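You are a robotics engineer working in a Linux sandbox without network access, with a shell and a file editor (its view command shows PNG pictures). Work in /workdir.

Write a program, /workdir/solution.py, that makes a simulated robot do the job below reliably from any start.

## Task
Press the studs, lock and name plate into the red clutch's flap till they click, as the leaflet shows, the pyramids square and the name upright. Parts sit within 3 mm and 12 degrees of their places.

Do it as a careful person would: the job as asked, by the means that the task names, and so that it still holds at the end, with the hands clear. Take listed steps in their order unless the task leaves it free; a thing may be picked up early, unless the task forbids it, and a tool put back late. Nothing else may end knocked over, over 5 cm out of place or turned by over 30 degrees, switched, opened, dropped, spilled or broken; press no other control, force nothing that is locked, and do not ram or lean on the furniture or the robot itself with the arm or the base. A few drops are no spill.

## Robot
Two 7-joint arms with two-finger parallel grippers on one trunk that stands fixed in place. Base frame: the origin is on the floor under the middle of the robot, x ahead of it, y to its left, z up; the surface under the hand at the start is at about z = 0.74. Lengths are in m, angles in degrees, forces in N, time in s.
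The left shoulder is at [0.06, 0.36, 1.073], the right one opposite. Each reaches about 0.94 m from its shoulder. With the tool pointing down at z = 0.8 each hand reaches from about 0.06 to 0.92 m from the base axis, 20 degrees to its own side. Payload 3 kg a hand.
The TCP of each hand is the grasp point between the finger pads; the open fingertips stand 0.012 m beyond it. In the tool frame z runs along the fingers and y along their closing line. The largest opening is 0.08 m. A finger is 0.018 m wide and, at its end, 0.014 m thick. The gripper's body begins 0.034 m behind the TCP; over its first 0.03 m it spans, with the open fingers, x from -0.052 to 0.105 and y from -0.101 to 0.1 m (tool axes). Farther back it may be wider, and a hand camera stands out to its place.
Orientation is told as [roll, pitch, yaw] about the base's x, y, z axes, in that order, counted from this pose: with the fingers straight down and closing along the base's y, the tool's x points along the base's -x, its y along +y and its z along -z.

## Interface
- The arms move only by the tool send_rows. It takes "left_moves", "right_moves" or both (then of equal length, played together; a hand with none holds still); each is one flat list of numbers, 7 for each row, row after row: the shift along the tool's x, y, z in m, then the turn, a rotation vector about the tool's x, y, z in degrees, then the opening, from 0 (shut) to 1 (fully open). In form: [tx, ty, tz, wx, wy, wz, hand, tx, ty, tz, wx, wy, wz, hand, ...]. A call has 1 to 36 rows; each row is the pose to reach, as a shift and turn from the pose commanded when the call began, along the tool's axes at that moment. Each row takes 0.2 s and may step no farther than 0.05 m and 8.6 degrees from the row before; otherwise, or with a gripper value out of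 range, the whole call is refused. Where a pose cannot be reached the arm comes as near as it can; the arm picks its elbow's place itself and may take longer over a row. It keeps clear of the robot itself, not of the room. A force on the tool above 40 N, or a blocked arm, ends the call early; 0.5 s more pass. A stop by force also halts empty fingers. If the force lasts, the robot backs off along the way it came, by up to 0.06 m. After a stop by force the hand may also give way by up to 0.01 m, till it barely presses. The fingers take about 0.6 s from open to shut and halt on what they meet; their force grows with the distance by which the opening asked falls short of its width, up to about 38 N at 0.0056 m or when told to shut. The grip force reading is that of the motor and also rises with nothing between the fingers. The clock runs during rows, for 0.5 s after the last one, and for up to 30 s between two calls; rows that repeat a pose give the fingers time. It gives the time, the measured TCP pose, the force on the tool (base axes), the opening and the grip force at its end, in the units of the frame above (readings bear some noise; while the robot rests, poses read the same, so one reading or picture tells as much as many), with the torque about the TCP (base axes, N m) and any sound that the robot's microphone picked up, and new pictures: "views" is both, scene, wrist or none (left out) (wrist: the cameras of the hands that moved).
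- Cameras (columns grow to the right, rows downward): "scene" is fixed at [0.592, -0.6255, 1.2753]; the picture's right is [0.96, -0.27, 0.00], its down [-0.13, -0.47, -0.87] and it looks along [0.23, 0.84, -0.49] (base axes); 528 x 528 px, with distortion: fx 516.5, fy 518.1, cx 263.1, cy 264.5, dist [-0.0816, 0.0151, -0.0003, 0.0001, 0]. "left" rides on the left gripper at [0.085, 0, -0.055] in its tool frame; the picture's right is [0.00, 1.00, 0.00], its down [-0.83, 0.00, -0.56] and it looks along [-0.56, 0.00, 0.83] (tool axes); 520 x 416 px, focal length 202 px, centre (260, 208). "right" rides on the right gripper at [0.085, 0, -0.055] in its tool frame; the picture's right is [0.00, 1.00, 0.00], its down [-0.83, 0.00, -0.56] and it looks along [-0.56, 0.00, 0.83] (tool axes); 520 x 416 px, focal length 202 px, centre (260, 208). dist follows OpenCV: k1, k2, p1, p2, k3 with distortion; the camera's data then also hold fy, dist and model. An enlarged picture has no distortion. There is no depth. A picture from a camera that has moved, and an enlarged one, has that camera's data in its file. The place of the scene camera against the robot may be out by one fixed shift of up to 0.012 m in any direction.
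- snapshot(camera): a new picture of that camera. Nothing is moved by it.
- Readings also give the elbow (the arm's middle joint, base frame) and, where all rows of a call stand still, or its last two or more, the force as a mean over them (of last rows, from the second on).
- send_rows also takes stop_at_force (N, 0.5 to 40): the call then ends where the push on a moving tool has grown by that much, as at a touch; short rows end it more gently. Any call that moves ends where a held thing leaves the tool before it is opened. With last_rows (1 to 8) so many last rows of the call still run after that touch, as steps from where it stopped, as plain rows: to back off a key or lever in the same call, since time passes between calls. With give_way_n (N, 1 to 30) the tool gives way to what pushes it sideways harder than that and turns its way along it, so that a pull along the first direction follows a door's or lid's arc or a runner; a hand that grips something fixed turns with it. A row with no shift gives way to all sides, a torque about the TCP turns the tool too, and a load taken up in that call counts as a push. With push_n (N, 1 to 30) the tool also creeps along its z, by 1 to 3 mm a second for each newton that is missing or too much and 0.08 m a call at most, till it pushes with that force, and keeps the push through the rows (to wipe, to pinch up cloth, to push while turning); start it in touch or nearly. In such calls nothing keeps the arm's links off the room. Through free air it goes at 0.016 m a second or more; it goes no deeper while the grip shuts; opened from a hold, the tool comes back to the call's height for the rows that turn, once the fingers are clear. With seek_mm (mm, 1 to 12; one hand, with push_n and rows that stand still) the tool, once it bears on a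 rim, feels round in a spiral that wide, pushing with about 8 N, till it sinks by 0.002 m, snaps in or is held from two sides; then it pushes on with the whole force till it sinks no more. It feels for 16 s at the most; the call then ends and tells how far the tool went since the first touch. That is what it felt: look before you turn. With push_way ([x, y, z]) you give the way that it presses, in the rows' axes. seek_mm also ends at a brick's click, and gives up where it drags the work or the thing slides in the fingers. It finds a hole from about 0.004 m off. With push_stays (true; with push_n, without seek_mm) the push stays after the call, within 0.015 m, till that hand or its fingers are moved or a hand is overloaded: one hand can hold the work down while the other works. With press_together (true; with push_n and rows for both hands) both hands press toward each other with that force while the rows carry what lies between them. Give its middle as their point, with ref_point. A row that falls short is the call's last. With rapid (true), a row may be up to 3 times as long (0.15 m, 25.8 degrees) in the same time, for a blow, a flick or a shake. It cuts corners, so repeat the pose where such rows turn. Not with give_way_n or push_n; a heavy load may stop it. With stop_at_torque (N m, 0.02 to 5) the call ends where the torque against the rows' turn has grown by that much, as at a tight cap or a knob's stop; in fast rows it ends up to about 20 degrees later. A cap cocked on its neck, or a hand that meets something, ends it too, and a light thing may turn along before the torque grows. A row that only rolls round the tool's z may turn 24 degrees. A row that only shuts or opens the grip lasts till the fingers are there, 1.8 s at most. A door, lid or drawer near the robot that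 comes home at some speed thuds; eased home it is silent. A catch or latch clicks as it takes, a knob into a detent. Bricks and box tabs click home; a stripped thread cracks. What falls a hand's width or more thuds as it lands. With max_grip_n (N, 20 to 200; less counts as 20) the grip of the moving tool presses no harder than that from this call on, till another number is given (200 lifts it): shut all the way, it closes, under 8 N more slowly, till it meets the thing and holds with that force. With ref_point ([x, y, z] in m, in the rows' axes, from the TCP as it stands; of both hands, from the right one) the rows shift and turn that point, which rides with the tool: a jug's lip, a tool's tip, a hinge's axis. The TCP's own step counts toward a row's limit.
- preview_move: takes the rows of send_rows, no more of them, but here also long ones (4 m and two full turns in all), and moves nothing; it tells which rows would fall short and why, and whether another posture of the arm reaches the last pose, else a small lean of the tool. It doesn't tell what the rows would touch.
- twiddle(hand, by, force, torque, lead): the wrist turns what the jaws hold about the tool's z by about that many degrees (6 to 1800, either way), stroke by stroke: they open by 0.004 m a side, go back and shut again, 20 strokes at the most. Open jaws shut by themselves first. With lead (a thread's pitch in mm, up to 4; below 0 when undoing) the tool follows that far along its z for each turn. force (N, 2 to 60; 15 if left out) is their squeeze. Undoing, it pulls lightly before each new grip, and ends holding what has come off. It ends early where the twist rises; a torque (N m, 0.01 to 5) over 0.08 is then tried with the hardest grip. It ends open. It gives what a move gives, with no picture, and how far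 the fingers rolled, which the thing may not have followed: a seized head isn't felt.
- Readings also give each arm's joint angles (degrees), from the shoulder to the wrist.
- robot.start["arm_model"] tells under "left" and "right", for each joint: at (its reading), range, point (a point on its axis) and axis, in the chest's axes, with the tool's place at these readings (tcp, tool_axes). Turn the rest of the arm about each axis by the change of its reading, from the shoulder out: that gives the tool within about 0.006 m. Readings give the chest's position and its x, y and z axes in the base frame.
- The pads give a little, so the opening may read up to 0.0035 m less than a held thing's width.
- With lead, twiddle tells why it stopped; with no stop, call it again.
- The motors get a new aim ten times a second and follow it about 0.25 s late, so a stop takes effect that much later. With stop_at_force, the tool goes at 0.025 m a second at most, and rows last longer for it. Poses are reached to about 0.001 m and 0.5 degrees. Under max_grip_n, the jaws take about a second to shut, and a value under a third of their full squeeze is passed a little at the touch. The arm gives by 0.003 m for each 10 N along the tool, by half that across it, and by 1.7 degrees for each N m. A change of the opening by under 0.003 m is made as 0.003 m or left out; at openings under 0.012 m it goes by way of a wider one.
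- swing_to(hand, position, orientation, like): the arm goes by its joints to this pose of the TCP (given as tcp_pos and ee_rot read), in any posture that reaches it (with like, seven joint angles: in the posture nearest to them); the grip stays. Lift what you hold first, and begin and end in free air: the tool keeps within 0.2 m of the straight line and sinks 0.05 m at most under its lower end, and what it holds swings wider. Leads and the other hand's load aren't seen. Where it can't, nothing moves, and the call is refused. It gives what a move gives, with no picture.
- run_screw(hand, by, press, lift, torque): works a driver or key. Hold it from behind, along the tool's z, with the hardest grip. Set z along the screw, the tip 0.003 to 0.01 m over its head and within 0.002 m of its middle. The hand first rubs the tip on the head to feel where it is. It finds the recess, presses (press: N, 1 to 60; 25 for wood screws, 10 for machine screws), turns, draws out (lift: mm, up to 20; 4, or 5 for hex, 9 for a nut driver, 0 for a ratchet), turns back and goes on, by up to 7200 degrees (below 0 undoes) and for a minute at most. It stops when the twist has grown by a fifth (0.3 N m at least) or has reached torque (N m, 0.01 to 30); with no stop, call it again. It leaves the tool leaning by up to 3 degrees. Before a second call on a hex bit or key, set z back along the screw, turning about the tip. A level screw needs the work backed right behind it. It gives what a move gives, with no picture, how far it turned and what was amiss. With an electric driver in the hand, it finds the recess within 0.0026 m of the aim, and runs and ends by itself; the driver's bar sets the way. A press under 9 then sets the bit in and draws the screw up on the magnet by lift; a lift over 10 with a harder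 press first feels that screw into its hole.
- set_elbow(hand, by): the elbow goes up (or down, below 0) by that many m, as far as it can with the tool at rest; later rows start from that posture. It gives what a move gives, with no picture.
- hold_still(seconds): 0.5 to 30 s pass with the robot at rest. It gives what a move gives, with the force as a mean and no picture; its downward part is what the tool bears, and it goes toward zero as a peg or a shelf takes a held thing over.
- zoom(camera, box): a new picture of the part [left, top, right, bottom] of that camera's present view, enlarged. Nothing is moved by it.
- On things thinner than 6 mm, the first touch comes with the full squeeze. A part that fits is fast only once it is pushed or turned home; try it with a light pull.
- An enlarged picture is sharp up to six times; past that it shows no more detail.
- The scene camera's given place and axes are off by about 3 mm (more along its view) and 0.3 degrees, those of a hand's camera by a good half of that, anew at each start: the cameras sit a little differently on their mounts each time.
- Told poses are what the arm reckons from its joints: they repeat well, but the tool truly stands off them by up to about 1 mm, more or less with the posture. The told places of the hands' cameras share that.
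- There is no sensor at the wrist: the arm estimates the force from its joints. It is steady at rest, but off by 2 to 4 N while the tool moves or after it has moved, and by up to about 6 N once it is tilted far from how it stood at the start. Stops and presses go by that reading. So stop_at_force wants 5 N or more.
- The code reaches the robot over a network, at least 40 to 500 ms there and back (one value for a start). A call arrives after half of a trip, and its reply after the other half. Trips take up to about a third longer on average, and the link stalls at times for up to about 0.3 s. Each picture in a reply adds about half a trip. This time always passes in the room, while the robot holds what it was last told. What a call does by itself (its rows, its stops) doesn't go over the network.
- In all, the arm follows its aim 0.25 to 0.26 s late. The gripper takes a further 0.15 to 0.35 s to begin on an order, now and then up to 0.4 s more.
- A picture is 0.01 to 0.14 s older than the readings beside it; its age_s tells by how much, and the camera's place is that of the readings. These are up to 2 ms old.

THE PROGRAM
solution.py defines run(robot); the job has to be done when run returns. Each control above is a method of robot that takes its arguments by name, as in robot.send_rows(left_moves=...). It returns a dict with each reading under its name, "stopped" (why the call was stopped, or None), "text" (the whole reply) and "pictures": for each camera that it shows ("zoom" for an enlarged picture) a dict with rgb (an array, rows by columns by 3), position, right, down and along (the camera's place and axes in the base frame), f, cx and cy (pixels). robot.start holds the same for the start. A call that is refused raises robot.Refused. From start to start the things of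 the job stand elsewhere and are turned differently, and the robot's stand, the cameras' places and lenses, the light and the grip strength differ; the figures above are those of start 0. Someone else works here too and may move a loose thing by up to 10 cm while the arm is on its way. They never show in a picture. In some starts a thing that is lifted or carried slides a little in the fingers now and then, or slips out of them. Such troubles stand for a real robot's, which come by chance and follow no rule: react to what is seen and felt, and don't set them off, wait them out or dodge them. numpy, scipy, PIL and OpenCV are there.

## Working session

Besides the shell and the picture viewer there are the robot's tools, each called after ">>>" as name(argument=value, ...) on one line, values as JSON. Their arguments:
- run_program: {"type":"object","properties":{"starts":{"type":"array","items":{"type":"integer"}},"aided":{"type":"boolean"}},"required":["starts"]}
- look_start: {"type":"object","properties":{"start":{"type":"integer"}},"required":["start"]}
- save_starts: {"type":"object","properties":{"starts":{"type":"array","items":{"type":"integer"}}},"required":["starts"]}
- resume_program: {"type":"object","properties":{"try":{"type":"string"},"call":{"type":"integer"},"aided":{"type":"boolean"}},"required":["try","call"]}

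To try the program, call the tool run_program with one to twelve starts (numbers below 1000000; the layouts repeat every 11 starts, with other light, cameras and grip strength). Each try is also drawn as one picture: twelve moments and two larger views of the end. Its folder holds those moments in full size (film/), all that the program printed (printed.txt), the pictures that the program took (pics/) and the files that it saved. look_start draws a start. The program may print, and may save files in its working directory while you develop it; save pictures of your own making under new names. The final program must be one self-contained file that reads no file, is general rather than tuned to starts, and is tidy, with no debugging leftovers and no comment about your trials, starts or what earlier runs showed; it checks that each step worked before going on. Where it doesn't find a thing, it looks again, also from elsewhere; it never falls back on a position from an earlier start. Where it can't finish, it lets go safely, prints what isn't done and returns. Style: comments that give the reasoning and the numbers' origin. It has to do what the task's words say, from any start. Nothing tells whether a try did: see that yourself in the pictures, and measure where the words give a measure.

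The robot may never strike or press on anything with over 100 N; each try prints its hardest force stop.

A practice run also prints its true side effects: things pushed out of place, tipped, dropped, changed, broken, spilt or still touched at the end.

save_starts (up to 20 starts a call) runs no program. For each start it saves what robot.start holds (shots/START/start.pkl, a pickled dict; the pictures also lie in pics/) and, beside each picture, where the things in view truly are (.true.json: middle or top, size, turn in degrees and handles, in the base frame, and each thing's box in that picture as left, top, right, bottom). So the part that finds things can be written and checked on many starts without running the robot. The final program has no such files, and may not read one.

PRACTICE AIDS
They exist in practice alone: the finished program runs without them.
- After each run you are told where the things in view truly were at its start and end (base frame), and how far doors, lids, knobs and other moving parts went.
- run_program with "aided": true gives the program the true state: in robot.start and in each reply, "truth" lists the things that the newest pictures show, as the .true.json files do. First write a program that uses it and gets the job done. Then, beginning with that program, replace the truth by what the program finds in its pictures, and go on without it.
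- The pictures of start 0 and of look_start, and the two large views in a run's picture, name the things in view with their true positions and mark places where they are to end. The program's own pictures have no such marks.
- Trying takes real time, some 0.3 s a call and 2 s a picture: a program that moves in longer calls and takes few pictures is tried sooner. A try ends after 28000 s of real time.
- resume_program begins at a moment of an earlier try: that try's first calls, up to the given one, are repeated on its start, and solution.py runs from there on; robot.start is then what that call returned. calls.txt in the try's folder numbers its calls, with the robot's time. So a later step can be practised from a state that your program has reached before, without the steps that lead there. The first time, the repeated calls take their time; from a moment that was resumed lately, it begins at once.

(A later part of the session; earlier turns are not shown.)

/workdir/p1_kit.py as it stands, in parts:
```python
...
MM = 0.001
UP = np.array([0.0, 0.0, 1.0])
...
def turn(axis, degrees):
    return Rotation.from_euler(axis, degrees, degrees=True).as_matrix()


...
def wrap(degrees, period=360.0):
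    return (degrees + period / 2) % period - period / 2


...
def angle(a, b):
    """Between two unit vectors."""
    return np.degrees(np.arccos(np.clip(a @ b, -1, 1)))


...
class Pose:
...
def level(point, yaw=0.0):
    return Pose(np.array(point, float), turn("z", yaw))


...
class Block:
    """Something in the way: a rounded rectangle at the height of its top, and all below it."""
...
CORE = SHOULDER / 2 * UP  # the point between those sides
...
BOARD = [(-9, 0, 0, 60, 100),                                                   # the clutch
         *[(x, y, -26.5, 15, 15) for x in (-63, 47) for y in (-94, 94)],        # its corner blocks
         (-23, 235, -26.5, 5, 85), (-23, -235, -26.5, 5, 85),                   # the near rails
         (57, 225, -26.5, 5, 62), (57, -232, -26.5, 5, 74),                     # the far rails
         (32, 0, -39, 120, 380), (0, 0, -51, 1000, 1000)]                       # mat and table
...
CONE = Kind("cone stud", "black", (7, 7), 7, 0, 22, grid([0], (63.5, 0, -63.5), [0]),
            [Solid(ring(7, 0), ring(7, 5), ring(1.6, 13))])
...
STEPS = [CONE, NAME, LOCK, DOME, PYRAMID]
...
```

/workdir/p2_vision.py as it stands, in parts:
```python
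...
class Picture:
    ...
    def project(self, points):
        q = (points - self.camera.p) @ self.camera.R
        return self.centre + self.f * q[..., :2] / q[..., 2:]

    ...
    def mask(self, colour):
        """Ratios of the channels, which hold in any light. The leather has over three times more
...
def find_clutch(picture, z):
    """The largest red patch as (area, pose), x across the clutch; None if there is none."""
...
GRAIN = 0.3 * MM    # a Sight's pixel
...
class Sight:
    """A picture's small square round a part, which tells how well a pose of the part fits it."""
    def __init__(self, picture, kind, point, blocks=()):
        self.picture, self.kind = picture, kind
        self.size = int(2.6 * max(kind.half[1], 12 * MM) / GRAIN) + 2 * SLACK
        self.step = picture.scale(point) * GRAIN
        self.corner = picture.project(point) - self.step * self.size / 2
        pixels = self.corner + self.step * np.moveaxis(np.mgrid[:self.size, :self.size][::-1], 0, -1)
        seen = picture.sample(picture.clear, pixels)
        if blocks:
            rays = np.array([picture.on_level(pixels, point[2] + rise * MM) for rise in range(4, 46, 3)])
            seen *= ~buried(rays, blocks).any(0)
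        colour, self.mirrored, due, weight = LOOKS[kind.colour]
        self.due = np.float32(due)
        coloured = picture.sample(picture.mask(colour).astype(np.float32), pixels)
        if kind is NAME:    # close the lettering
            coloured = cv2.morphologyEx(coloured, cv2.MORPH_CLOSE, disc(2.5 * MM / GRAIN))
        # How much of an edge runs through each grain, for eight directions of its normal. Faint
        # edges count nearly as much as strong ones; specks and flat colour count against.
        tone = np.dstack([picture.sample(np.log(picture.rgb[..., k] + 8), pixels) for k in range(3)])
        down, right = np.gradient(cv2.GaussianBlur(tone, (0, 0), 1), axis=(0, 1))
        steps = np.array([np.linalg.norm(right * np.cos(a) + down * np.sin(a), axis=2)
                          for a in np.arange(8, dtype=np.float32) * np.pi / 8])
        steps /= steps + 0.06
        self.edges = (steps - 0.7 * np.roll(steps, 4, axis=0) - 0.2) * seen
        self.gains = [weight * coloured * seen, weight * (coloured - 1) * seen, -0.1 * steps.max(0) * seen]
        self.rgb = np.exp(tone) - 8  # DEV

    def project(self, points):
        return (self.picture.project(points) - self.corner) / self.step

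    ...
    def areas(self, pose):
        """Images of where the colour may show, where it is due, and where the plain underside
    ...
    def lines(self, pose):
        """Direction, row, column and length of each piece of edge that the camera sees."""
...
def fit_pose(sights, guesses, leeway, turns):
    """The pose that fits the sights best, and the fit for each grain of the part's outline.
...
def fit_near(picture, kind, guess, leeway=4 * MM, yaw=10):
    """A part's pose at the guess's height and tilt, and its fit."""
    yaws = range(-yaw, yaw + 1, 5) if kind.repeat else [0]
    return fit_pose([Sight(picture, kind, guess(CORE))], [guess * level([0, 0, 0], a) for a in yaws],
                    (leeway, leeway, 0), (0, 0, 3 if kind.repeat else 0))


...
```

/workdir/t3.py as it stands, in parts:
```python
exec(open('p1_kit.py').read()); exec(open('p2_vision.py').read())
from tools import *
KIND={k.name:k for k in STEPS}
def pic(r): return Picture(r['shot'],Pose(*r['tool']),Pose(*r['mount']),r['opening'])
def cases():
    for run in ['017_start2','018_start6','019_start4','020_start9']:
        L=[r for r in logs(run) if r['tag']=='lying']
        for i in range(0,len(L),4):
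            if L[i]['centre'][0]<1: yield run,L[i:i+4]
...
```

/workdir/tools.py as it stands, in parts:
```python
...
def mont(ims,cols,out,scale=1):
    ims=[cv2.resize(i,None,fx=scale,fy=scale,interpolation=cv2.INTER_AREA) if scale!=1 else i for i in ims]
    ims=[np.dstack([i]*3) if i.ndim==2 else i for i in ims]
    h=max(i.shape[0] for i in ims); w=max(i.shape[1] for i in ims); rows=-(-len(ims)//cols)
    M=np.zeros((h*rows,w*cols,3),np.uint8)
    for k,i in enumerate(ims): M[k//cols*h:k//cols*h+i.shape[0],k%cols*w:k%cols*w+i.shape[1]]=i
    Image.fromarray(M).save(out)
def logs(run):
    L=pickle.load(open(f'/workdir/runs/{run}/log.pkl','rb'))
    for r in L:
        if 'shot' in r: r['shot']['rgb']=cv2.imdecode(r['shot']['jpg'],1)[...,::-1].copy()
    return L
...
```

View /workdir/v/two.png

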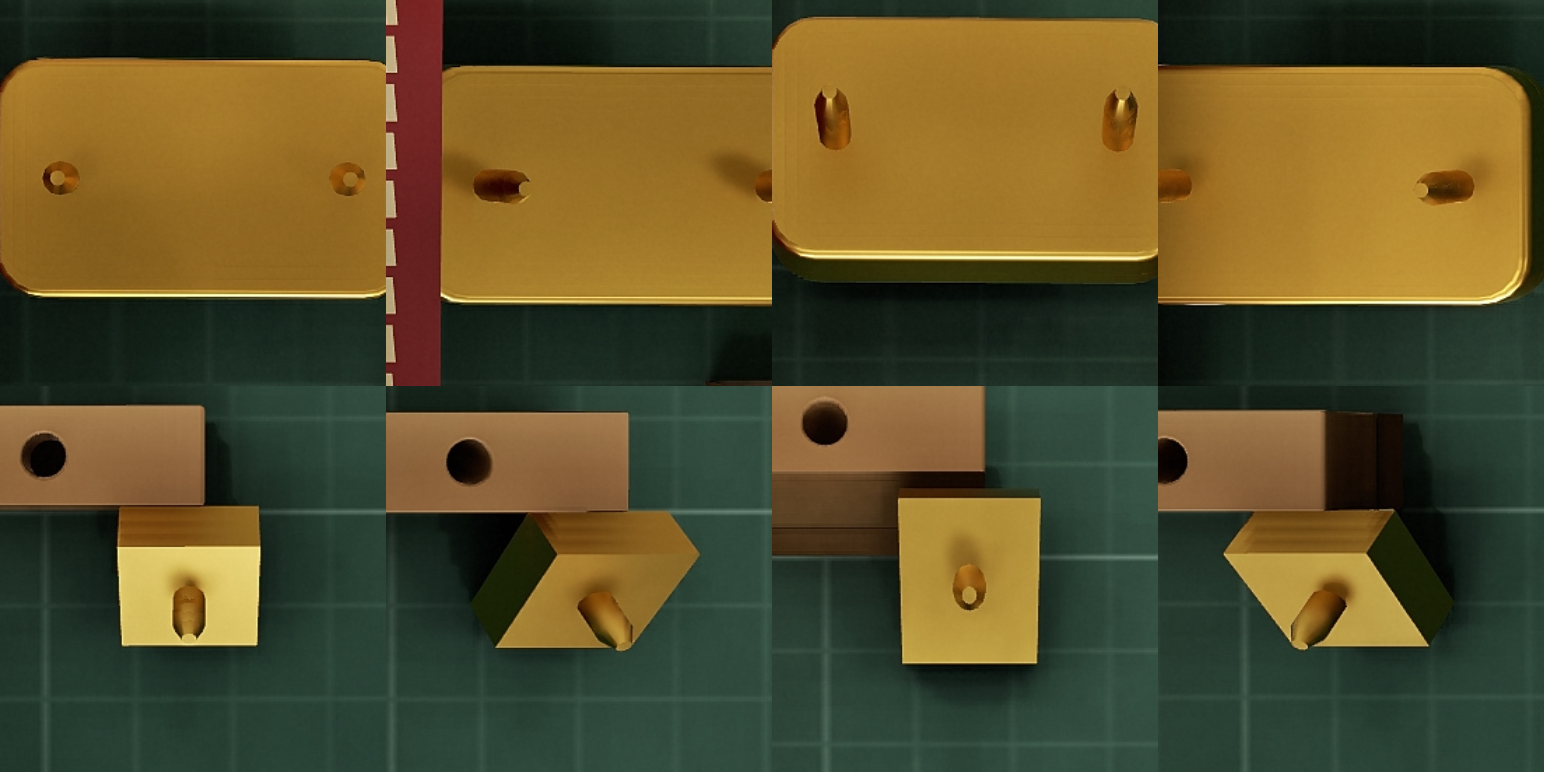

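```bash
cd /workdir && cat > t9.py <<'EOF'
exec(open('t3.py').read().split("if __name__")[0])
import sys,time
from multiprocessing import Pool
np.set_printoptions(precision=2,suppress=True,linewidth=200)
def one(a):
    run,rs=a; kind=KIND[rs[0]['kind']]; c=np.array(rs[0]['centre']); flap=Pose(*rs[0]['flap'])
    blocks=[Block(flap*level(np.array(b[:3])*MM),np.array(b[3:])*MM) for b in BOARD]
    P=[pic(r) for r in rs]
    sights=[Sight(p,kind,c,blocks) for p in P]
    T=rs[0]['tilt']; out=f"{kind.name:12s} {T:4d}"
    for tilt in (T,180-T):
        guesses=[Pose(c,turn("yz",[tilt,yaw]))*Pose(-CORE,np.eye(3)) for yaw in range(0,360,12)]
        if tilt==180-T: guesses=[pose*Pose(CORE,turn('y',180))*Pose(-CORE,np.eye(3))]
        pose,q=fit_pose(sights,guesses,[5*MM]*3,(4,4,4 if kind.repeat else 0))
        comp=np.zeros(5)
        for s in sights:
            *w,l=s.lines(pose); A=s.areas(pose)
            comp+=[map_coordinates(s.edges,w,order=1)@l,np.vdot(s.gains[0],A[0])+np.vdot(s.gains[1],A[1]),np.vdot(s.gains[2],A[2]),0.1*A[2].sum(),0]
        comp/=4*8*np.mean(kind.half)/GRAIN
        out+=f" | tilt {angle(pose.R[:,2],UP):5.0f} q {q:.2f} {comp[:4]}"
    return out
if __name__=='__main__':
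    cv2.setNumThreads(1)
    A=[(run,rs) for run,rs in cases() if any(rs[0]['kind'].startswith(x) for x in sys.argv[1:])]
    A.sort(key=lambda a:(a[1][0]['kind'],a[1][0]['tilt']))
    for l in Pool(2).map(one,A): print(l)
EOF
OMP_NUM_THREADS=1 python3 t9.py c d p n t
```

```text
multiprocessing.pool.RemoteTraceback: 
"""
Traceback (most recent call last):
  File "/workdir/t9.py", line 13, in one
    if tilt==180-T: guesses=[pose*Pose(CORE,turn('y',180))*Pose(-CORE,np.eye(3))]
                             ^^^^
UnboundLocalError: cannot access local variable 'pose' where it is not associated with a value
"""

The above exception was the direct cause of the following exception:

Traceback (most recent call last):
  File "/workdir/t9.py", line 26, in <module>
    for l in Pool(2).map(one,A): print(l)
             ~~~~~~~~~~~^^^^^^^
UnboundLocalError: cannot access local variable 'pose' where it is not associated with a value
```

```bash
cd /workdir && sed -i 's/for tilt in (T,180-T):/for n,tilt in enumerate((T,180-T)):/; s/if tilt==180-T: guesses/if n: guesses/' t9.py && OMP_NUM_THREADS=1 python3 t9.py c d p n t
```

```text
cone stud       0 | tilt     2 q 0.88 [0.35 0.53 0.   0.  ] | tilt   177 q 0.67 [ 0.34  0.53 -0.2   0.39]
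cone stud       0 | tilt     1 q 1.22 [0.39 0.83 0.   0.  ] | tilt   178 q 1.05 [ 0.42  0.82 -0.2   0.39]
cone stud       0 | tilt     2 q 0.83 [0.35 0.48 0.   0.  ] | tilt   177 q 0.63 [ 0.32  0.49 -0.18  0.39]
cone stud      90 | tilt    89 q 0.73 [ 0.29  0.47 -0.03  0.08] | tilt    89 q 0.42 [ 0.03  0.42 -0.03  0.05]
cone stud      90 | tilt    88 q 0.97 [ 0.21  0.77 -0.02  0.06] | tilt    84 q 0.78 [0.04 0.74 0.   0.  ]
cone stud     124 | tilt   121 q 0.49 [ 0.37  0.18 -0.06  0.15] | tilt    50 q 0.25 [0.1  0.16 0.   0.  ]
cone stud     124 | tilt   122 q 0.83 [ 0.32  0.58 -0.07  0.21] | tilt    50 q 0.72 [0.17 0.55 0.   0.  ]
cone stud     124 | tilt   123 q 0.80 [ 0.38  0.5  -0.08  0.22] | tilt    49 q 0.64 [0.2  0.44 0.   0.  ]
cone stud     124 | tilt   124 q 0.90 [ 0.31  0.65 -0.06  0.16] | tilt    49 q 0.67 [0.08 0.59 0.   0.  ]
cone stud     124 | tilt   123 q 1.01 [ 0.36  0.78 -0.12  0.25] | tilt    49 q 0.87 [0.14 0.73 0.   0.  ]
cone stud     124 | tilt   123 q 1.13 [ 0.33  0.89 -0.08  0.22] | tilt    49 q 0.97 [0.17 0.79 0.   0.  ]
cone stud     124 | tilt   120 q 1.10 [ 0.29  0.89 -0.09  0.21] | tilt    53 q 0.92 [0.13 0.79 0.   0.  ]
dome stud       0 | tilt     2 q 0.63 [0.24 0.39 0.   0.  ] | tilt   175 q 0.42 [ 0.3   0.36 -0.24  0.47]
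dome stud       0 | tilt     3 q 0.62 [0.26 0.36 0.   0.  ] | tilt   174 q 0.39 [ 0.34  0.31 -0.27  0.49]
dome stud       0 | tilt     2 q 0.72 [0.24 0.48 0.   0.  ] | tilt   178 q 0.49 [ 0.27  0.46 -0.24  0.47]
dome stud       0 | tilt     3 q 0.76 [0.26 0.51 0.   0.  ] | tilt   174 q 0.55 [ 0.29  0.49 -0.23  0.48]
dome stud       0 | tilt     2 q 0.73 [0.24 0.49 0.   0.  ] | tilt   177 q 0.50 [ 0.29  0.47 -0.26  0.48]
dome stud       0 | tilt     2 q 0.67 [0.29 0.38 0.   0.  ] | tilt   174 q 0.44 [ 0.35  0.34 -0.25  0.48]
dome stud       0 | tilt     1 q 0.65 [0.26 0.39 0.   0.  ] | tilt   176 q 0.43 [ 0.33  0.35 -0.25  0.48]
dome stud       0 | tilt     1 q 0.67 [0.24 0.43 0.   0.  ] | tilt   179 q 0.44 [ 0.29  0.41 -0.26  0.48]
dome stud       0 | tilt     1 q 0.67 [0.23 0.45 0.   0.  ] | tilt   176 q 0.46 [ 0.28  0.43 -0.24  0.46]
dome stud      90 | tilt    88 q 0.69 [ 0.34  0.37 -0.02  0.07] | tilt    85 q 0.41 [ 0.11  0.3  -0.01  0.01]
dome stud      90 | tilt    90 q 0.48 [ 0.32  0.18 -0.03  0.08] | tilt    84 q 0.29 [0.12 0.17 0.   0.06]
dome stud     136 | tilt   136 q 0.36 [ 0.24  0.21 -0.09  0.27] | tilt    39 q 0.33 [0.12 0.2  0.   0.  ]
dome stud     161 | tilt   161 q 0.49 [ 0.33  0.24 -0.08  0.41] | tilt    18 q 0.42 [0.18 0.24 0.   0.  ]
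dome stud     162 | tilt   164 q 0.86 [ 0.43  0.49 -0.07  0.46] | tilt    13 q 0.70 [0.22 0.49 0.   0.  ]
dome stud     180 | tilt   177 q 0.90 [ 0.47  0.5  -0.07  0.48] | tilt     3 q 0.78 [0.28 0.5  0.   0.  ]
name plate      0 | tilt     1 q 2.93 [0.79 2.14 0.   0.  ] | tilt   179 q 2.18 [ 0.78  2.14 -0.75  1.57]
name plate      0 | tilt     2 q 2.83 [0.74 2.1  0.   0.  ] | tilt   178 q 2.06 [ 0.73  2.1  -0.77  1.54]
name plate      0 | tilt     1 q 3.03 [0.79 2.24 0.   0.  ] | tilt   179 q 2.24 [ 0.78  2.24 -0.78  1.53]
name plate     90 | tilt    91 q 1.32 [ 0.38  0.98 -0.05  0.07] | tilt    87 q 1.04 [ 0.32  0.86 -0.14  0.22]
pyramid stud    0 | tilt     1 q 2.22 [0.86 1.36 0.   0.  ] | tilt   179 q 1.87 [ 0.66  1.36 -0.15  0.59]
pyramid stud    0 | tilt     1 q 2.25 [0.86 1.39 0.   0.  ] | tilt   179 q 1.91 [ 0.67  1.39 -0.15  0.59]
pyramid stud    0 | tilt     1 q 2.11 [0.92 1.19 0.   0.  ] | tilt   179 q 1.75 [ 0.7   1.19 -0.15  0.59]
pyramid stud    0 | tilt     1 q 2.02 [0.8  1.22 0.   0.  ] | tilt   179 q 1.68 [ 0.61  1.22 -0.15  0.59]
pyramid stud    0 | tilt     0 q 2.27 [0.99 1.28 0.   0.  ] | tilt   180 q 1.88 [ 0.74  1.28 -0.14  0.58]
pyramid stud    0 | tilt     0 q 2.24 [0.84 1.4  0.   0.  ] | tilt   180 q 1.87 [ 0.62  1.4  -0.16  0.59]
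pyramid stud    0 | tilt     2 q 2.21 [0.8  1.41 0.   0.  ] | tilt   179 q 1.90 [ 0.62  1.42 -0.13  0.58]
pyramid stud    0 | tilt     1 q 2.26 [0.85 1.42 0.   0.  ] | tilt   179 q 1.94 [ 0.65  1.42 -0.13  0.59]
pyramid stud   43 | tilt    41 q 1.85 [0.63 1.23 0.   0.  ] | tilt   139 q 1.44 [ 0.4   1.17 -0.13  0.44]
pyramid stud   43 | tilt    41 q 1.36 [0.43 0.93 0.   0.  ] | tilt   137 q 1.11 [ 0.28  0.91 -0.08  0.34]
pyramid stud   43 | tilt    41 q 1.84 [0.62 1.22 0.   0.  ] | tilt   138 q 1.45 [ 0.37  1.19 -0.11  0.43]
pyramid stud   43 | tilt    42 q 1.26 [0.53 0.73 0.   0.  ] | tilt   135 q 0.99 [ 0.39  0.72 -0.13  0.46]
pyramid stud   44 | tilt    45 q 2.05 [0.8  1.25 0.   0.  ] | tilt   135 q 1.68 [ 0.58  1.22 -0.11  0.41]
pyramid stud  136 | tilt   136 q 1.72 [ 0.7   1.12 -0.1   0.45] | tilt    42 q 1.73 [0.61 1.12 0.   0.  ]
pyramid stud  137 | tilt   138 q 1.55 [ 0.44  1.22 -0.11  0.4 ] | tilt    41 q 1.50 [0.31 1.19 0.   0.  ]
pyramid stud  137 | tilt   136 q 1.67 [ 0.55  1.26 -0.13  0.42] | tilt    44 q 1.65 [0.43 1.21 0.   0.  ]
turn lock       0 | tilt     1 q 3.34 [0.89 2.45 0.   0.  ] | tilt   179 q 2.51 [ 0.67  2.45 -0.61  1.89]
turn lock       0 | tilt     1 q 3.20 [0.88 2.32 0.   0.  ] | tilt   180 q 2.40 [ 0.64  2.34 -0.58  1.89]
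turn lock      27 | tilt    30 q 2.78 [0.62 2.17 0.   0.  ] | tilt   150 q 1.90 [ 0.45  2.   -0.55  1.46]
turn lock     180 | tilt   179 q 2.94 [ 0.7   2.54 -0.3   2.03] | tilt     1 q 3.12 [0.59 2.54 0.   0.  ]
```

```bash
cd /workdir && python3 - <<'EOF'
s=open('p2_vision.py').read()
s=s.replace("-0.1 * steps.max(0) * seen]","0.1 * (0.22 - steps.max(0)) * seen]")
open('p2_vision.py','w').write(s)
EOF
OMP_NUM_THREADS=1 python3 t4.py c d p n t 2>/dev/null | awk '{print $2,$6,$11,$(NF-2)}' | tr '\n' ';'
```

```text
cone 0 0.0 0.90;cone 0 0.0 1.24;cone 0 0.0 0.85;cone 90 88.5 0.77;cone 90 88.2 0.98;cone 124 120.7 0.53;cone 124 124.0 0.90;cone 124 123.3 0.87;cone 124 123.5 0.94;cone 124 123.8 1.08;cone 124 122.8 1.20;cone 124 130.5 1.12;dome 0 0.0 0.66;dome 0 0.0 0.63;dome 0 0.0 0.73;dome 0 0.0 0.78;dome 0 0.0 0.74;dome 0 0.0 0.68;dome 0 0.0 0.66;dome 0 0.0 0.69;dome 0 0.0 0.68;dome 90 90.8 0.71;dome 90 89.8 0.51;dome 136 135.8 0.41;dome 161 161.0 0.55;dome 162 163.2 0.98;dome 180 178.0 1.02;name 0 0.0 3.00;name 0 0.0 2.90;name 0 0.0 3.10;name 90 90.7 1.37;pyramid 0 0.0 2.26;pyramid 0 0.0 2.28;pyramid 0 0.0 2.15;pyramid 0 0.0 2.05;pyramid 0 0.0 2.29;pyramid 0 0.0 2.27;pyramid 0 0.0 2.26;pyramid 0 0.0 2.30;pyramid 43 40.6 1.89;pyramid 43 42.6 1.38;pyramid 43 40.2 1.88;pyramid 43 43.0 1.27;pyramid 44 44.7 2.02;pyramid 136 135.7 1.85;pyramid 137 137.1 1.69;pyramid 137 136.7 1.80;turn 0 0.0 3.40;turn 0 0.0 3.27;turn 27 28.5 2.85;turn 180 178.4 3.48;
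```

```bash
cd /workdir && cat exp8.py; cat runs/022_start2/log.txt | head -70 | cut -c1-170; sed -n 1,40p runs/011_start4/log.txt | cut -c1-220
```

```text
def run(robot):
    import glob
    robot.start['pictures'] = {n: robot.snapshot(camera=n)['pictures'][n] for n in ('left', 'right')}
    robot = watched(robot); job = Job(robot)
    best = None
    for d in glob.glob('/workdir/runs/014_start*'):
        last = float(open(d + '/calls.txt').read().split('\n')[-2].split()[1])
        if best is None or abs(last - robot.start['time']) < best[0]: best = (abs(last - robot.start['time']), d)
    L = pickle.load(open(best[1] + '/log.pkl', 'rb'))
    job.flap = Pose(*[r for r in L if r['tag'] == 'flap'][0]['flap']); job.flap.p[2] = 0.7908
    T = {}
    for r in L:
        if r['tag'] == 'view':
            for t in r['truth']:
                if t['name'] in [k.name for k in STEPS]: T[tuple(t['centre'])] = t
    for hand in job.hands:
        hand.grip(FULL); hand.calibrate()
    for t in sorted(T.values(), key=lambda t: t['centre'][1]):
        p = np.array(t['centre']); hand = min(job.hands, key=lambda h: apart(h.shoulder, p))
        for k, (dx, dy) in enumerate([(0.0, 0), (0.01, 0.115), (-0.115, 0), (0.01, -0.115)]):
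            s = (0.93 - p[2]) / 0.17
            spot = np.array([p[0] - 0.04 + dx * s, p[1] + dy * s, 0.837])
            pose = Pose(spot, lean(0, 34))
            while not hand.reaches(pose) and pose.p[0] > 0.5: pose = pose.moved([-0.01, 0, 0])
            job.bring(hand, pose)
            note("lying", hand.look(p, 0.075), kind=t['name'], centre=p, tilt=t['tilt'], yaw=t['yaw'], k=k, flap=job.flap)
    robot.save()
[9] 16.9 flap flap=[794.4  22.7 790.4]/-0.1 holes=15
[16] 31.9 heights seen=790.37 felt=[789.6 790.4]
[18] 35.2 table
left 0 0 True h 12.2 [-34.5, 24.8, 34.4, 135.2, -31.4, 27.7, -154.1]
left 0 40 True h 14.7 [-49.0, 30.0, 44.9, 136.3, -150.6, 21.6, -47.6]
   [26] 54.7 ['left hand out of reach, approached as far as the arm can: row 13 (row 13: joint 5 at its end (1 is at the shoulder); short by 0.005 m and 0.0 degrees)']
left 0 50 False h 29.0 [-53.1, 31.2, 49.6, 141.0, -163.7, 33.6, -36.3]
   [29] 58.0 ['left hand out of reach, approached as far as the arm can: row 2 (row 2: joint 5 at its end (1 is at the shoulder); short by 0.0 m and 6.0 degrees)']
   [30] 59.0 ['left hand out of reach, approached as far as the arm can: row 2 (row 2: joint 5 at its end (1 is at the shoulder); short by 0.006 m and 0.0 degrees)']
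left 0 60 False h 73.7 [-81.3, 64.3, 66.0, 145.6, -163.3, 48.3, -74.0]
   [32] 61.2 ['left hand out of reach, approached as far as the arm can: row 2 (row 2: joint 5 at its end (1 is at the shoulder); short by 0.033 m and 3.0 degrees)']
   [33] 62.0 ['left hand out of reach, approached as far as the arm can: row 1 (row 1: joint 5 at its end (1 is at the shoulder); short by 0.033 m and 3.0 degrees)']
left 0 60 the left hand does not get to [0.6 0.3 0.8]
   [34] 62.9 ['left hand out of reach, approached as far as the arm can: row 1 (row 1: joint 5 at its end (1 is at the shoulder); short by 0.017 m and 7.0 degrees)']
   [35] 63.7 ['left hand out of reach, approached as far as the arm can: row 1 (row 1: joint 5 at its end (1 is at the shoulder); short by 0.017 m and 7.0 degrees)']
   [36] 64.5 ['left hand out of reach, approached as far as the arm can: row 1 (row 1: joint 5 at its end (1 is at the shoulder); short by 0.017 m and 7.0 degrees)']
left 0 70 the left hand does not get to [0.6 0.3 0.8]
   [37] 65.3 ['left hand out of reach, approached as far as the arm can: row 1 (row 1: joint 5 at its end (1 is at the shoulder); short by 0.011 m and 8.0 degrees)']
   [38] 66.1 ['left hand out of reach, approached as far as the arm can: row 1 (row 1: joint 5 at its end (1 is at the shoulder); short by 0.011 m and 8.0 degrees)']
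   [39] 67.0 ['left hand out of reach, approached as far as the arm can: row 1 (row 1: joint 5 at its end (1 is at the shoulder); short by 0.011 m and 8.0 degrees)']
left 0 80 the left hand does not get to [0.6 0.3 0.8]
left 0 0 True h 11.6 [-68.1, 53.4, 68.1, 130.7, -70.6, 51.9, -131.7]
left 90 0 [-61.7, 42.8, 60.8, 131.8, -61.4, 42.7, -45.3]
left 90 -25 True h 14.3 [-76.1, 59.1, 65.9, 132.3, -51.4, 37.6, -64.3]
left 90 -32 True h 14.4 [-78.8, 64.1, 66.6, 131.7, -47.3, 38.1, -70.1]
left 90 -40 True h 23.0 [-82.1, 70.7, 67.3, 130.6, -42.9, 39.9, -76.6]
left 90 -50 True h 40.8 [-85.4, 78.2, 67.7, 129.3, -38.4, 42.2, -83.4]
left 90 0 [-59.9, 40.7, 58.9, 131.9, -58.9, 40.9, -46.8]
left 90 55 True h 16.4 [-19.7, 40.1, 41.1, 119.8, -74.7, 85.8, -21.1]
left 90 0 [-58.4, 39.1, 57.3, 132.4, -57.4, 39.1, -47.8]
left 180 0 [-45.1, 29.2, 44.1, 134.2, -41.7, 30.8, 33.0]
left 180 -30 True h 14.6 [-34.8, 26.5, 29.3, 132.5, -129.4, 9.0, 116.2]
left 180 30 True h 14.5 [-48.2, 50.8, 55.9, 110.4, -37.3, 76.3, 29.0]
left 180 0 [-58.0, 38.6, 56.9, 132.3, -56.6, 39.0, 42.0]
left 250 0 [-47.8, 30.8, 46.8, 133.7, -44.6, 32.2, 104.4]
left 250 50 True h 14.0 [-71.9, 64.0, 62.6, 119.7, -15.6, 55.9, 69.9]
left 250 -30 True h 15.9 [48.1, 26.4, -39.4, 137.3, -38.0, 21.8, 117.9]
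left 250 0 [25.1, 21.3, -19.5, 136.4, 16.7, 24.3, 61.5]
left 180 0 [10.4, 20.0, -6.2, 136.7, 5.1, 23.5, -0.2]
left 90 0 [-8.2, 20.4, 10.5, 136.5, -9.9, 23.6, -79.4]
   [80] 167.8 ['stopped in row 18 (left hand): the force on the tool passed its limit at 40 N (the readings are from after the stop); the commanded pose is now the measur
left 0 0 True h 12.2 [-27.3, 23.1, 27.7, 135.8, -25.1, 25.5, -158.5]
{'stopped': None, 'text': 'every row is in reach', 'every row is in reach': ''}
{'stopped': None, 'text': 'left hand would fall short: row 1 (row 1: the arm is stretched; short by 0.073 m and 3.0 degrees; no clear posture reaches the last pose from h
{'stopped': None, 'text': 'left hand would fall short: row 1 (row 1: joint 7 at its end (1 is at the shoulder); short by 0.029 m and 9.0 degrees; another posture of the a
[86] 170.9 table
right 0 0 True h 11.9 [-6.8, 20.1, 9.1, 136.7, -7.7, 23.8, -170.9]
   [91] 185.7 ['stopped in row 17 (right hand): the force on the tool passed its limit at 40 N (the readings are from after the stop); the commanded pose is now the measu
right 0 40 True h 14.8 [-70.5, 46.5, 62.1, 140.1, -141.7, 33.0, -72.5]
   [94] 191.5 ['right hand out of reach, approached as far as the arm can: row 13 (row 13: joint 5 at its end (1 is at the shoulder); short by 0.005 m and 0.0 degrees)']
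right 0 50 False h 29.6 [-73.6, 50.7, 63.6, 143.3, -158.4, 40.9, -63.2]
   [97] 194.8 ['right hand out of reach, approached as far as the arm can: row 2 (row 2: joint 5 at its end (1 is at the shoulder); short by 0.0 m and 6.0 degrees)']
   [98] 195.8 ['right hand out of reach, approached as far as the arm can: row 2 (row 2: joint 5 at its end (1 is at the shoulder); short by 0.006 m and 0.0 degrees)']
right 0 60 False h 73.7 [-81.4, 63.9, 66.0, 145.5, -163.7, 47.6, -73.1]
   [100] 198.0 ['right hand out of reach, approached as far as the arm can: row 2 (row 2: joint 5 at its end (1 is at the shoulder); short by 0.032 m and 3.0 degrees)']
   [101] 198.9 ['right hand out of reach, approached as far as the arm can: row 1 (row 1: joint 5 at its end (1 is at the shoulder); short by 0.032 m and 3.0 degrees)']
right 0 60 the right hand does not get to [ 0.6 -0.3  0.8]
   [102] 199.7 ['right hand out of reach, approached as far as the arm can: row 1 (row 1: joint 5 at its end (1 is at the shoulder); short by 0.016 m and 6.0 degrees)']
   [103] 200.5 ['right hand out of reach, approached as far as the arm can: row 1 (row 1: joint 5 at its end (1 is at the shoulder); short by 0.016 m and 6.0 degrees)']
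   [104] 201.3 ['right hand out of reach, approached as far as the arm can: row 1 (row 1: joint 5 at its end (1 is at the shoulder); short by 0.016 m and 6.0 degrees)']
right 0 70 the right hand does not get to [ 0.6 -0.3  0.8]
   [105] 202.1 ['right hand out of reach, approached as far as the arm can: row 1 (row 1: joint 5 at its end (1 is at the shoulder); short by 0.011 m and 8.0 degrees)']
   [106] 202.9 ['right hand out of reach, approached as far as the arm can: row 1 (row 1: joint 5 at its end (1 is at the shoulder); short by 0.011 m and 8.0 degrees)']
   [107] 203.8 ['right hand out of reach, approached as far as the arm can: row 1 (row 1: joint 5 at its end (1 is at the shoulder); short by 0.011 m and 8.0 degrees)']
right 0 80 the right hand does not get to [ 0.6 -0.3  0.8]
right 0 0 True h 12.0 [-69.2, 55.9, 69.6, 130.3, -72.6, 54.3, -131.1]
right 90 0 [-63.9, 46.0, 63.2, 131.3, -64.1, 45.4, -44.2]
right 90 -25 True h 14.6 [-77.3, 61.7, 67.2, 131.8, -54.1, 39.9, -62.4]
right 90 -32 True h 14.6 [-79.8, 65.9, 67.3, 131.6, -49.3, 39.2, -68.9]
right 90 -40 True h 23.2 [-82.5, 71.9, 67.8, 130.5, -44.9, 40.7, -75.0]
[9] 16.8 flap flap=[795.4 -28.7 790.6]/-0.0 holes=15 TRUE-flap=[-0.4  0.7 -0.6] yaw -90.0
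[18] 37.0 heights seen=790.62 felt=[790.5 790.6]
[21] 42.5 rails count=7
[24] 47.5 rails count=13
[24] 47.5 LEG kind=cone stud hand=left tilt=26 take=-15 give=-30 to=[  0.  -63.5]
[27] 54.4 take kind=cone stud part=[851.2 151.8 764. ]/0.0 was=[852.3 150.5 764. ]/0.0 filled=0.82 TRUE-part=[-0.2 -0.8 -0. ] yaw -90.0 tilt 0
[30] 58.0 gripped kind=cone stud part=[851.2 151.8 764. ]/0.0 held=[-7.9 -0.  13.7] TRUE-part=[-0.2 -0.8 -0. ] yaw -90.0 tilt 0
[33] 62.1 give kind=cone stud part=[794.6 -92.4 820.4]/-0.1 flap=[794.7 -27.9 790.5]/-0.1 z=791.0 holes=5 held=[-7.9 -0.  13.7] TRUE-part=[-0.6  0.4  0.6] yaw -105.0 tilt 0 TRUE-flap=[ 0.3 -0.1 -0.5] yaw -90.0
[35] 65.6 touch near=[-0.2 -0.   9.1] at=[-0.3  0.3  1. ] stopped=True
[36] 67.8 press moved=[ 0.1  0.  -1.4] click=True F=[-1.6, -2.1, 3.4],[-1.3, -0.5, 1.2]
[38] 70.4 LEG kind=cone stud hand=left tilt=20 take=-10 give=-30 to=[0. 0.]
[40] 73.9 take kind=cone stud part=[851.2 197.7 764. ]/0.0 was=[852.5 196.9 764. ]/0.0 filled=0.86 TRUE-part=[-0.2 -0.7 -0. ] yaw -90.0 tilt 0
[43] 77.3 gripped kind=cone stud part=[851.2 197.7 764. ]/0.0 held=[-8.2  0.  13.8] TRUE-part=[-0.2 -0.7 -0. ] yaw -90.0 tilt 0
[46] 81.5 give kind=cone stud part=[794.1 -27.7 821.2]/-0.0 flap=[794.8 -27.6 790.5]/-0.0 z=790.88 holes=6 held=[-8.2  0.  13.8] TRUE-part=[-0.1 -0.3 -0.2] yaw -110.0 tilt 1 TRUE-flap=[ 0.2 -0.4 -0.5] yaw -90.0
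[48] 85.3 touch near=[0.3 0.4 8.5] at=[ 0.  -0.1  1.4] stopped=True
[49] 87.6 press moved=[-0.2  0.  -1.8] click=True F=[-1.8, -0.4, 1.3],[-0.7, -0.6, 0.6]
[51] 90.5 LEG kind=cone stud hand=left tilt=20 take=-10 give=-25 to=[ 0.  63.5]
[53] 93.6 take kind=cone stud part=[851.3 243.7 764. ]/0.0 was=[852.6 243.5 764. ]/0.0 filled=0.86 TRUE-part=[-0.3 -0.7 -0. ] yaw -90.0 tilt 0
[56] 97.1 gripped kind=cone stud part=[851.3 243.7 764. ]/0.0 held=[-7.8 -0.  14.5] TRUE-part=[-0.3 -0.7 -0. ] yaw -90.0 tilt 0
[59] 101.5 give kind=cone stud part=[793.3  36.7 820.6]/0.2 flap=[794.1 -27.5 790.5]/0.2 z=790.58 holes=5 held=[-7.8 -0.  14.5] TRUE-part=[-0.3  0.3  0.4] yaw -105.0 tilt 1 TRUE-flap=[ 0.9 -0.5 -0.5] yaw -90.0
[61] 105.2 touch near=[-0.1  0.4  9.3] at=[0.4 0.3 1.3] stopped=True
[62] 107.3 press moved=[-0.2 -0.4 -1.5] click=True F=[-3.2, 0.4, 4.7],[-1.4, 0.2, 1.5]
[64] 109.7 LEG kind=name plate hand=right tilt=20 take=0 give=0 to=[31.  0.]
[67] 116.1 take kind=name plate part=[ 852.2 -304.1  764. ]/0.2 was=[ 852.  -303.5  764. ]/-0.4 filled=0.69 TRUE-part=[-1.2  1.1 -0. ] yaw -90.0 tilt 0
[70] 120.1 gripped kind=name plate part=[ 852.2 -304.1  764. ]/0.2 held=[-6.8  0.  14.6] TRUE-part=[-1.2  1.1 -0. ] yaw -90.0 tilt 0
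[73] 124.6 give kind=name plate part=[822.7 -27.3 821.1]/0.4 flap=[794.9 -28.7 790.5]/0.4 z=789.82 holes=5 held=[-6.8  0.  14.6] TRUE-part=[-1.7  1.3  0.9] yaw -90.0 tilt 0 TRUE-flap=[ 0.1  0.7 -0.5] yaw -90.0
[75] 128.6 touch near=[ 0.2 -0.2  9.6] at=[0.5 0.2 1.3] stopped=True
[76] 131.5 press moved=[ 0.3 -0.5 -3.1] click=True F=[-0.1, -2.7, 0.9],[-1.0, -0.7, 3.3]
[78] 134.3 LEG kind=turn lock hand=right tilt=20 take=0 give=0 to=[-31.   0.]
[80] 136.9 take kind=turn lock part=[ 852.8 -218.4  764. ]/0.3 was=[ 852.5 -217.7  764. ]/0.7 filled=0.93 TRUE-part=[-1.8  1.4 -0. ] yaw -90.0 tilt 0
[83] 141.0 gripped kind=turn lock part=[ 852.8 -218.4  764. ]/0.3 held=[-6.2  0.  14.3] TRUE-part=[-1.8  1.4 -0. ] yaw -90.0 tilt 0
[86] 145.2 give kind=turn lock part=[758.7 -29.  820.8]/0.6 flap=[794.6 -28.8 790.5]/0.6 z=790.29 holes=4 held=[-6.2  0.  14.3] TRUE-part=[-1.7  1.   0.2] yaw -90.0 tilt 0 TRUE-flap=[ 0.4  0.8 -0.5] yaw -89.0
[88] 148.6 touch near=[0.3 0.1 8.9] at=[ 0.8 -0.1  1.4] stopped=True
[89] 151.4 press moved=[ 0.4  0.  -2.9] click=True F=[-2.1, -1.2, 1.1],[-1.7, -0.3, 3.3]
[91] 154.8 LEG kind=dome stud hand=right tilt=20 take=10 give=0 to=[-31. -47.]
[93] 158.1 take kind=dome stud part=[ 771.9 -241.   764. ]/0.0 was=[ 771.9 -240.7  764. ]/0.0 filled=0.61 TRUE-part=[-0.9  1.  -0. ] yaw -90.0 tilt 0
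[96] 161.7 gripped kind=dome stud part=[ 771.9 -241.   764. ]/0.0 held=[-7.8  0.  14.9] TRUE-part=[-0.9  1.  -0. ] yaw -91.0 tilt 0
[99] 165.8 give kind=dome stud part=[763.  -76.  819.4]/0.6 flap=[794.6 -28.8 790.5]/0.6 z=790.45 holes=2 held=[-7.8  0.  14.9] TRUE-part=[-1.   1.   0.6] yaw -100.0 tilt 0 TRUE-flap=[-0.6  0.8 -0.5] yaw -89.0
[101] 169.6 touch near=[ 0.4 -0.   9.2] at=[0.2 0.2 1.1] stopped=True
[102] 171.7 press moved=[-0.1 -0.5 -1.2] click=True F=[-2.1, -1.2, -0.1],[-0.8, -0.6, 2.0]
```

```bash
cd /workdir && grep -h " give " runs/011_start*/log.txt | grep -o "holes=[0-9]*" | sort | uniq -c; grep -h "left the tool" runs/*/log.txt | cut -c1-330 | head -3; grep -h "left the tool" -A12 runs/021_start103/calls.txt | cut -c1-300 | head; cat > t9.py <<'EOF'
exec(open('t3.py').read().split("if __name__")[0])
import glob
np.set_printoptions(precision=1,suppress=True,linewidth=200)
for p in sorted(glob.glob('runs/011_start*')):
    L=logs(p.split('/')[-1]); flap=None
    for r in L:
        if 'flap' in r: flap=Pose(*r['flap'])
        if r['tag'] in('flap','end'):
            a,c=find_clutch(pic(r),0.7908); print(p,r['tag'],round(a,4),(c.p-flap.p)*1000,round(wrap(c.yaw-flap.yaw),1), end=' ')
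            if r['tag']=='end':
                print([round(fit_near(pic(r),k,flap*level(pl))[1],1) for k in STEPS for pl in k.places],end='')
            print()
EOF
python3 t9.py
```

```text
     53 holes=1
     23 holes=2
     27 holes=3
     22 holes=4
     13 holes=5
     13 holes=6
     10 holes=7
      2 holes=8
   [44] 95.7 ['stopped in row 4 (left hand): the held thing left the tool; the commanded pose is now the measured one']
   [42] 82.9 ['stopped in row 3 (right hand): the held thing left the tool; the commanded pose is now the measured one']
the right hand was stopped: stopped in row 3 (right hand): the held thing left the tool; the commanded pose is now the measured one
runs/011_start0 flap 0.0207 [-2.4  0.1  0. ] -0.1 
runs/011_start1 flap 0.0188 [-2.  -0.1  0.4] 0.0 
runs/011_start1 end 0.0168 [-2.1 -0.   0.4] 0.2 [np.float64(0.6), np.float64(0.3), np.float64(0.6), np.float64(3.0), np.float64(3.3), np.float64(0.7), np.float64(0.7), np.float64(0.7), np.float64(0.7), np.float64(1.3), np.float64(2.1), np.float64(1.9), np.float64(1.9)]
runs/011_start10 flap 0.0195 [-2.   0.1  0. ] 0.0 
runs/011_start10 end 0.0172 [-1.6  0.2  0. ] 0.1 [np.float64(0.3), np.float64(0.1), np.float64(0.4), np.float64(3.0), np.float64(3.3), np.float64(0.7), np.float64(0.7), np.float64(0.7), np.float64(0.7), np.float64(1.6), np.float64(2.2), np.float64(2.1), np.float64(1.9)]
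runs/011_start11 flap 0.0214 [-6.3 -0.1  0.1] -0.1 
runs/011_start11 end 0.0208 [-4.  -0.1  0.1] 0.0 [np.float64(0.7), np.float64(0.4), np.float64(0.7), np.float64(3.0), np.float64(3.2), np.float64(0.7), np.float64(0.7), np.float64(0.7), np.float64(0.7), np.float64(1.2), np.float64(2.1), np.float64(1.5), np.float64(1.9)]
runs/011_start12 flap 0.0196 [-2.5  0.1 -0.2] 0.3 
runs/011_start12 end 0.0179 [-3.2 -0.6 -0.2] 0.5 [np.float64(0.5), np.float64(0.1), np.float64(0.6), np.float64(3.0), np.float64(3.3), np.float64(0.7), np.float64(0.7), np.float64(0.7), np.float64(0.7), np.float64(1.2), np.float64(2.2), np.float64(1.5), np.float64(2.0)]
runs/011_start14 flap 0.0217 [-6.1 -0.1 -0. ] 0.1 
runs/011_start14 end 0.018 [-5.5  1.  -0. ] 0.3 [np.float64(0.1), np.float64(0.1), np.float64(0.2), np.float64(2.8), np.float64(3.2), np.float64(0.7), np.float64(0.7), np.float64(0.6), np.float64(0.6), np.float64(2.0), np.float64(1.4), np.float64(1.9), np.float64(1.8)]
runs/011_start4 flap 0.0219 [-6.1  0.1  0.3] -0.3 
runs/011_start4 end 0.0209 [-4.5 -1.2  0.3] -0.4 [np.float64(0.2), np.float64(0.1), np.float64(0.3), np.float64(2.5), np.float64(3.0), np.float64(0.7), np.float64(0.7), np.float64(0.6), np.float64(0.6), np.float64(1.6), np.float64(2.1), np.float64(1.7), np.float64(2.0)]
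runs/011_start5 flap 0.0211 [-6.1  0.2 -0.3] -0.2 
runs/011_start5 end 0.0209 [-4.1  0.2 -0.3] -0.1 [np.float64(0.6), np.float64(0.4), np.float64(0.7), np.float64(2.9), np.float64(3.2), np.float64(0.8), np.float64(0.8), np.float64(0.7), np.float64(0.7), np.float64(1.2), np.float64(2.2), np.float64(2.0), np.float64(2.1)]
runs/011_start6 flap 0.0219 [-5.3  0.  -0.2] -0.0 
runs/011_start6 end 0.0211 [-4.3 -0.7 -0.2] -0.7 [np.float64(0.5), np.float64(0.2), np.float64(0.6), np.float64(2.8), np.float64(3.2), np.float64(0.7), np.float64(0.7), np.float64(0.7), np.float64(0.7), np.float64(1.2), np.float64(1.8), np.float64(1.6), np.float64(2.0)]
runs/011_start7 flap 0.0206 [-2.1  0.3 -0.3] 0.0 
runs/011_start7 end 0.0208 [-3.8  0.2 -0.3] 0.2 [np.float64(0.5), np.float64(0.1), np.float64(0.6), np.float64(3.0), np.float64(3.4), np.float64(0.7), np.float64(0.7), np.float64(0.7), np.float64(0.7), np.float64(2.2), np.float64(2.2), np.float64(1.9), np.float64(2.0)]
runs/011_start8 flap 0.0214 [-7.  -0.   0.3] 0.2 
runs/011_start8 end 0.0207 [-3.2  0.5  0.3] 0.1 [np.float64(0.6), np.float64(0.3), np.float64(0.6), np.float64(3.1), np.float64(3.4), np.float64(0.7), np.float64(0.7), np.float64(0.7), np.float64(0.7), np.float64(1.4), np.float64(2.2), np.float64(2.0), np.float64(2.0)]
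runs/011_start9 flap 0.0209 [-2.7  0.  -0.4] 0.2 
runs/011_start9 end 0.0164 [ 3.4  0.3 -0.4] 0.5 [np.float64(0.4), np.float64(0.2), np.float64(0.5), np.float64(3.0), np.float64(3.3), np.float64(0.6), np.float64(0.7), np.float64(0.6), np.float64(0.6), np.float64(2.2), np.float64(2.2), np.float64(1.9), np.float64(1.9)]
```

```bash
cd /workdir && cat > t9.py <<'EOF'
exec(open('t3.py').read().split("if __name__")[0])
import glob
ims=[]
for p in ['runs/011_start14','runs/011_start4','runs/011_start10','runs/011_start1']:
    L=logs(p.split('/')[-1])
    for r in L:
        if 'flap' in r: flap=Pose(*r['flap'])
        if r['tag']=='end':
            P=pic(r); ims+=[r['shot']['rgb'],P.mask('black')*255]
            for pl in CONE.places:
                u,v=P.project(flap(pl+0.005*UP)).astype(int); print(p,np.median(P.rgb.max(2)),P.rgb[v-8:v+9:8,u-8:u+9:8].reshape(-1,3).astype(int).tolist())
mont(ims,4,'v/two.png',0.75)
EOF
python3 t9.py; grep -n "def mask" -A14 old/p2_vision.py
```

```text
runs/011_start14 103.829926 [[25, 4, 4], [6, 1, 0], [8, 1, 0], [14, 13, 13], [4, 3, 1], [5, 1, 0], [6, 3, 5], [5, 3, 4], [5, 1, 0]]
runs/011_start14 103.829926 [[19, 3, 1], [17, 2, 1], [38, 3, 2], [5, 3, 2], [11, 9, 9], [14, 1, 1], [7, 4, 3], [6, 2, 1], [14, 1, 2]]
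runs/011_start14 103.829926 [[4, 1, 0], [8, 2, 1], [67, 12, 12], [3, 2, 0], [9, 6, 8], [17, 13, 11], [7, 4, 3], [7, 4, 5], [46, 6, 6]]
runs/011_start4 97.13841 [[39, 10, 8], [6, 4, 3], [4, 2, 0], [19, 4, 4], [7, 6, 6], [4, 2, 1], [62, 12, 11], [10, 3, 3], [4, 1, 2]]
runs/011_start4 97.13841 [[20, 2, 1], [8, 1, 1], [8, 3, 1], [12, 1, 1], [6, 4, 4], [4, 2, 1], [29, 6, 5], [9, 3, 3], [7, 1, 1]]
runs/011_start4 97.13841 [[5, 2, 1], [4, 1, 0], [9, 5, 3], [2, 1, 1], [3, 1, 2], [23, 22, 23], [6, 2, 1], [11, 7, 8], [12, 4, 3]]
runs/011_start10 96.96648 [[24, 5, 4], [6, 2, 2], [5, 1, 0], [13, 11, 12], [4, 3, 3], [2, 0, 1], [21, 3, 3], [4, 3, 2], [3, 2, 0]]
runs/011_start10 96.96648 [[14, 3, 2], [9, 5, 4], [13, 1, 0], [6, 0, 0], [10, 8, 9], [7, 1, 1], [8, 1, 1], [7, 2, 2], [10, 2, 1]]
runs/011_start10 96.96648 [[4, 0, 1], [3, 1, 0], [15, 3, 4], [3, 1, 0], [10, 8, 9], [10, 8, 9], [4, 3, 1], [4, 2, 3], [24, 3, 3]]
runs/011_start1 82.57977 [[23, 5, 4], [3, 1, 1], [3, 2, 1], [8, 8, 9], [3, 1, 2], [3, 2, 0], [9, 1, 2], [1, 1, 1], [2, 1, 1]]
runs/011_start1 82.57977 [[11, 2, 2], [8, 1, 3], [13, 3, 2], [7, 3, 2], [7, 9, 9], [5, 1, 2], [5, 1, 2], [4, 1, 1], [4, 1, 1]]
runs/011_start1 82.57977 [[2, 1, 0], [2, 1, 0], [10, 5, 6], [6, 3, 3], [5, 4, 5], [10, 10, 11], [3, 0, 0], [3, 2, 2], [10, 1, 1]]
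75:    def mask(self, colour):
76-        """Ratios of the channels, which hold in any light: gold has a third as much blue as
77-        green and the wooden rails two thirds; the leather has over three times more red."""
78-        r, g, b = self.rgb.transpose(2, 0, 1) + 4
79-        most, least = self.rgb.max(2) + 4, self.rgb.min(2) + 4
80-        usual = np.median(most)
81-        found = {"red": lambda: r > 2.2 * g,
82-                 "gold": lambda: (g > 2.1 * b) & (r > g) & (r < 1.9 * g) & (g > 0.3 * usual),
83-                 "black": lambda: most < 0.3 * usual,
84-                 "silver": lambda: (least > 0.8 * most) & (least > usual)}[colour]()
85-        return (found & (self.clear > 0)).astype(np.uint8)
86-
87-    def layers(self, colour):
88-        """Images that step down across the outline of a part of this colour."""
89-        r, g, b = self.rgb.transpose(2, 0, 1)
```

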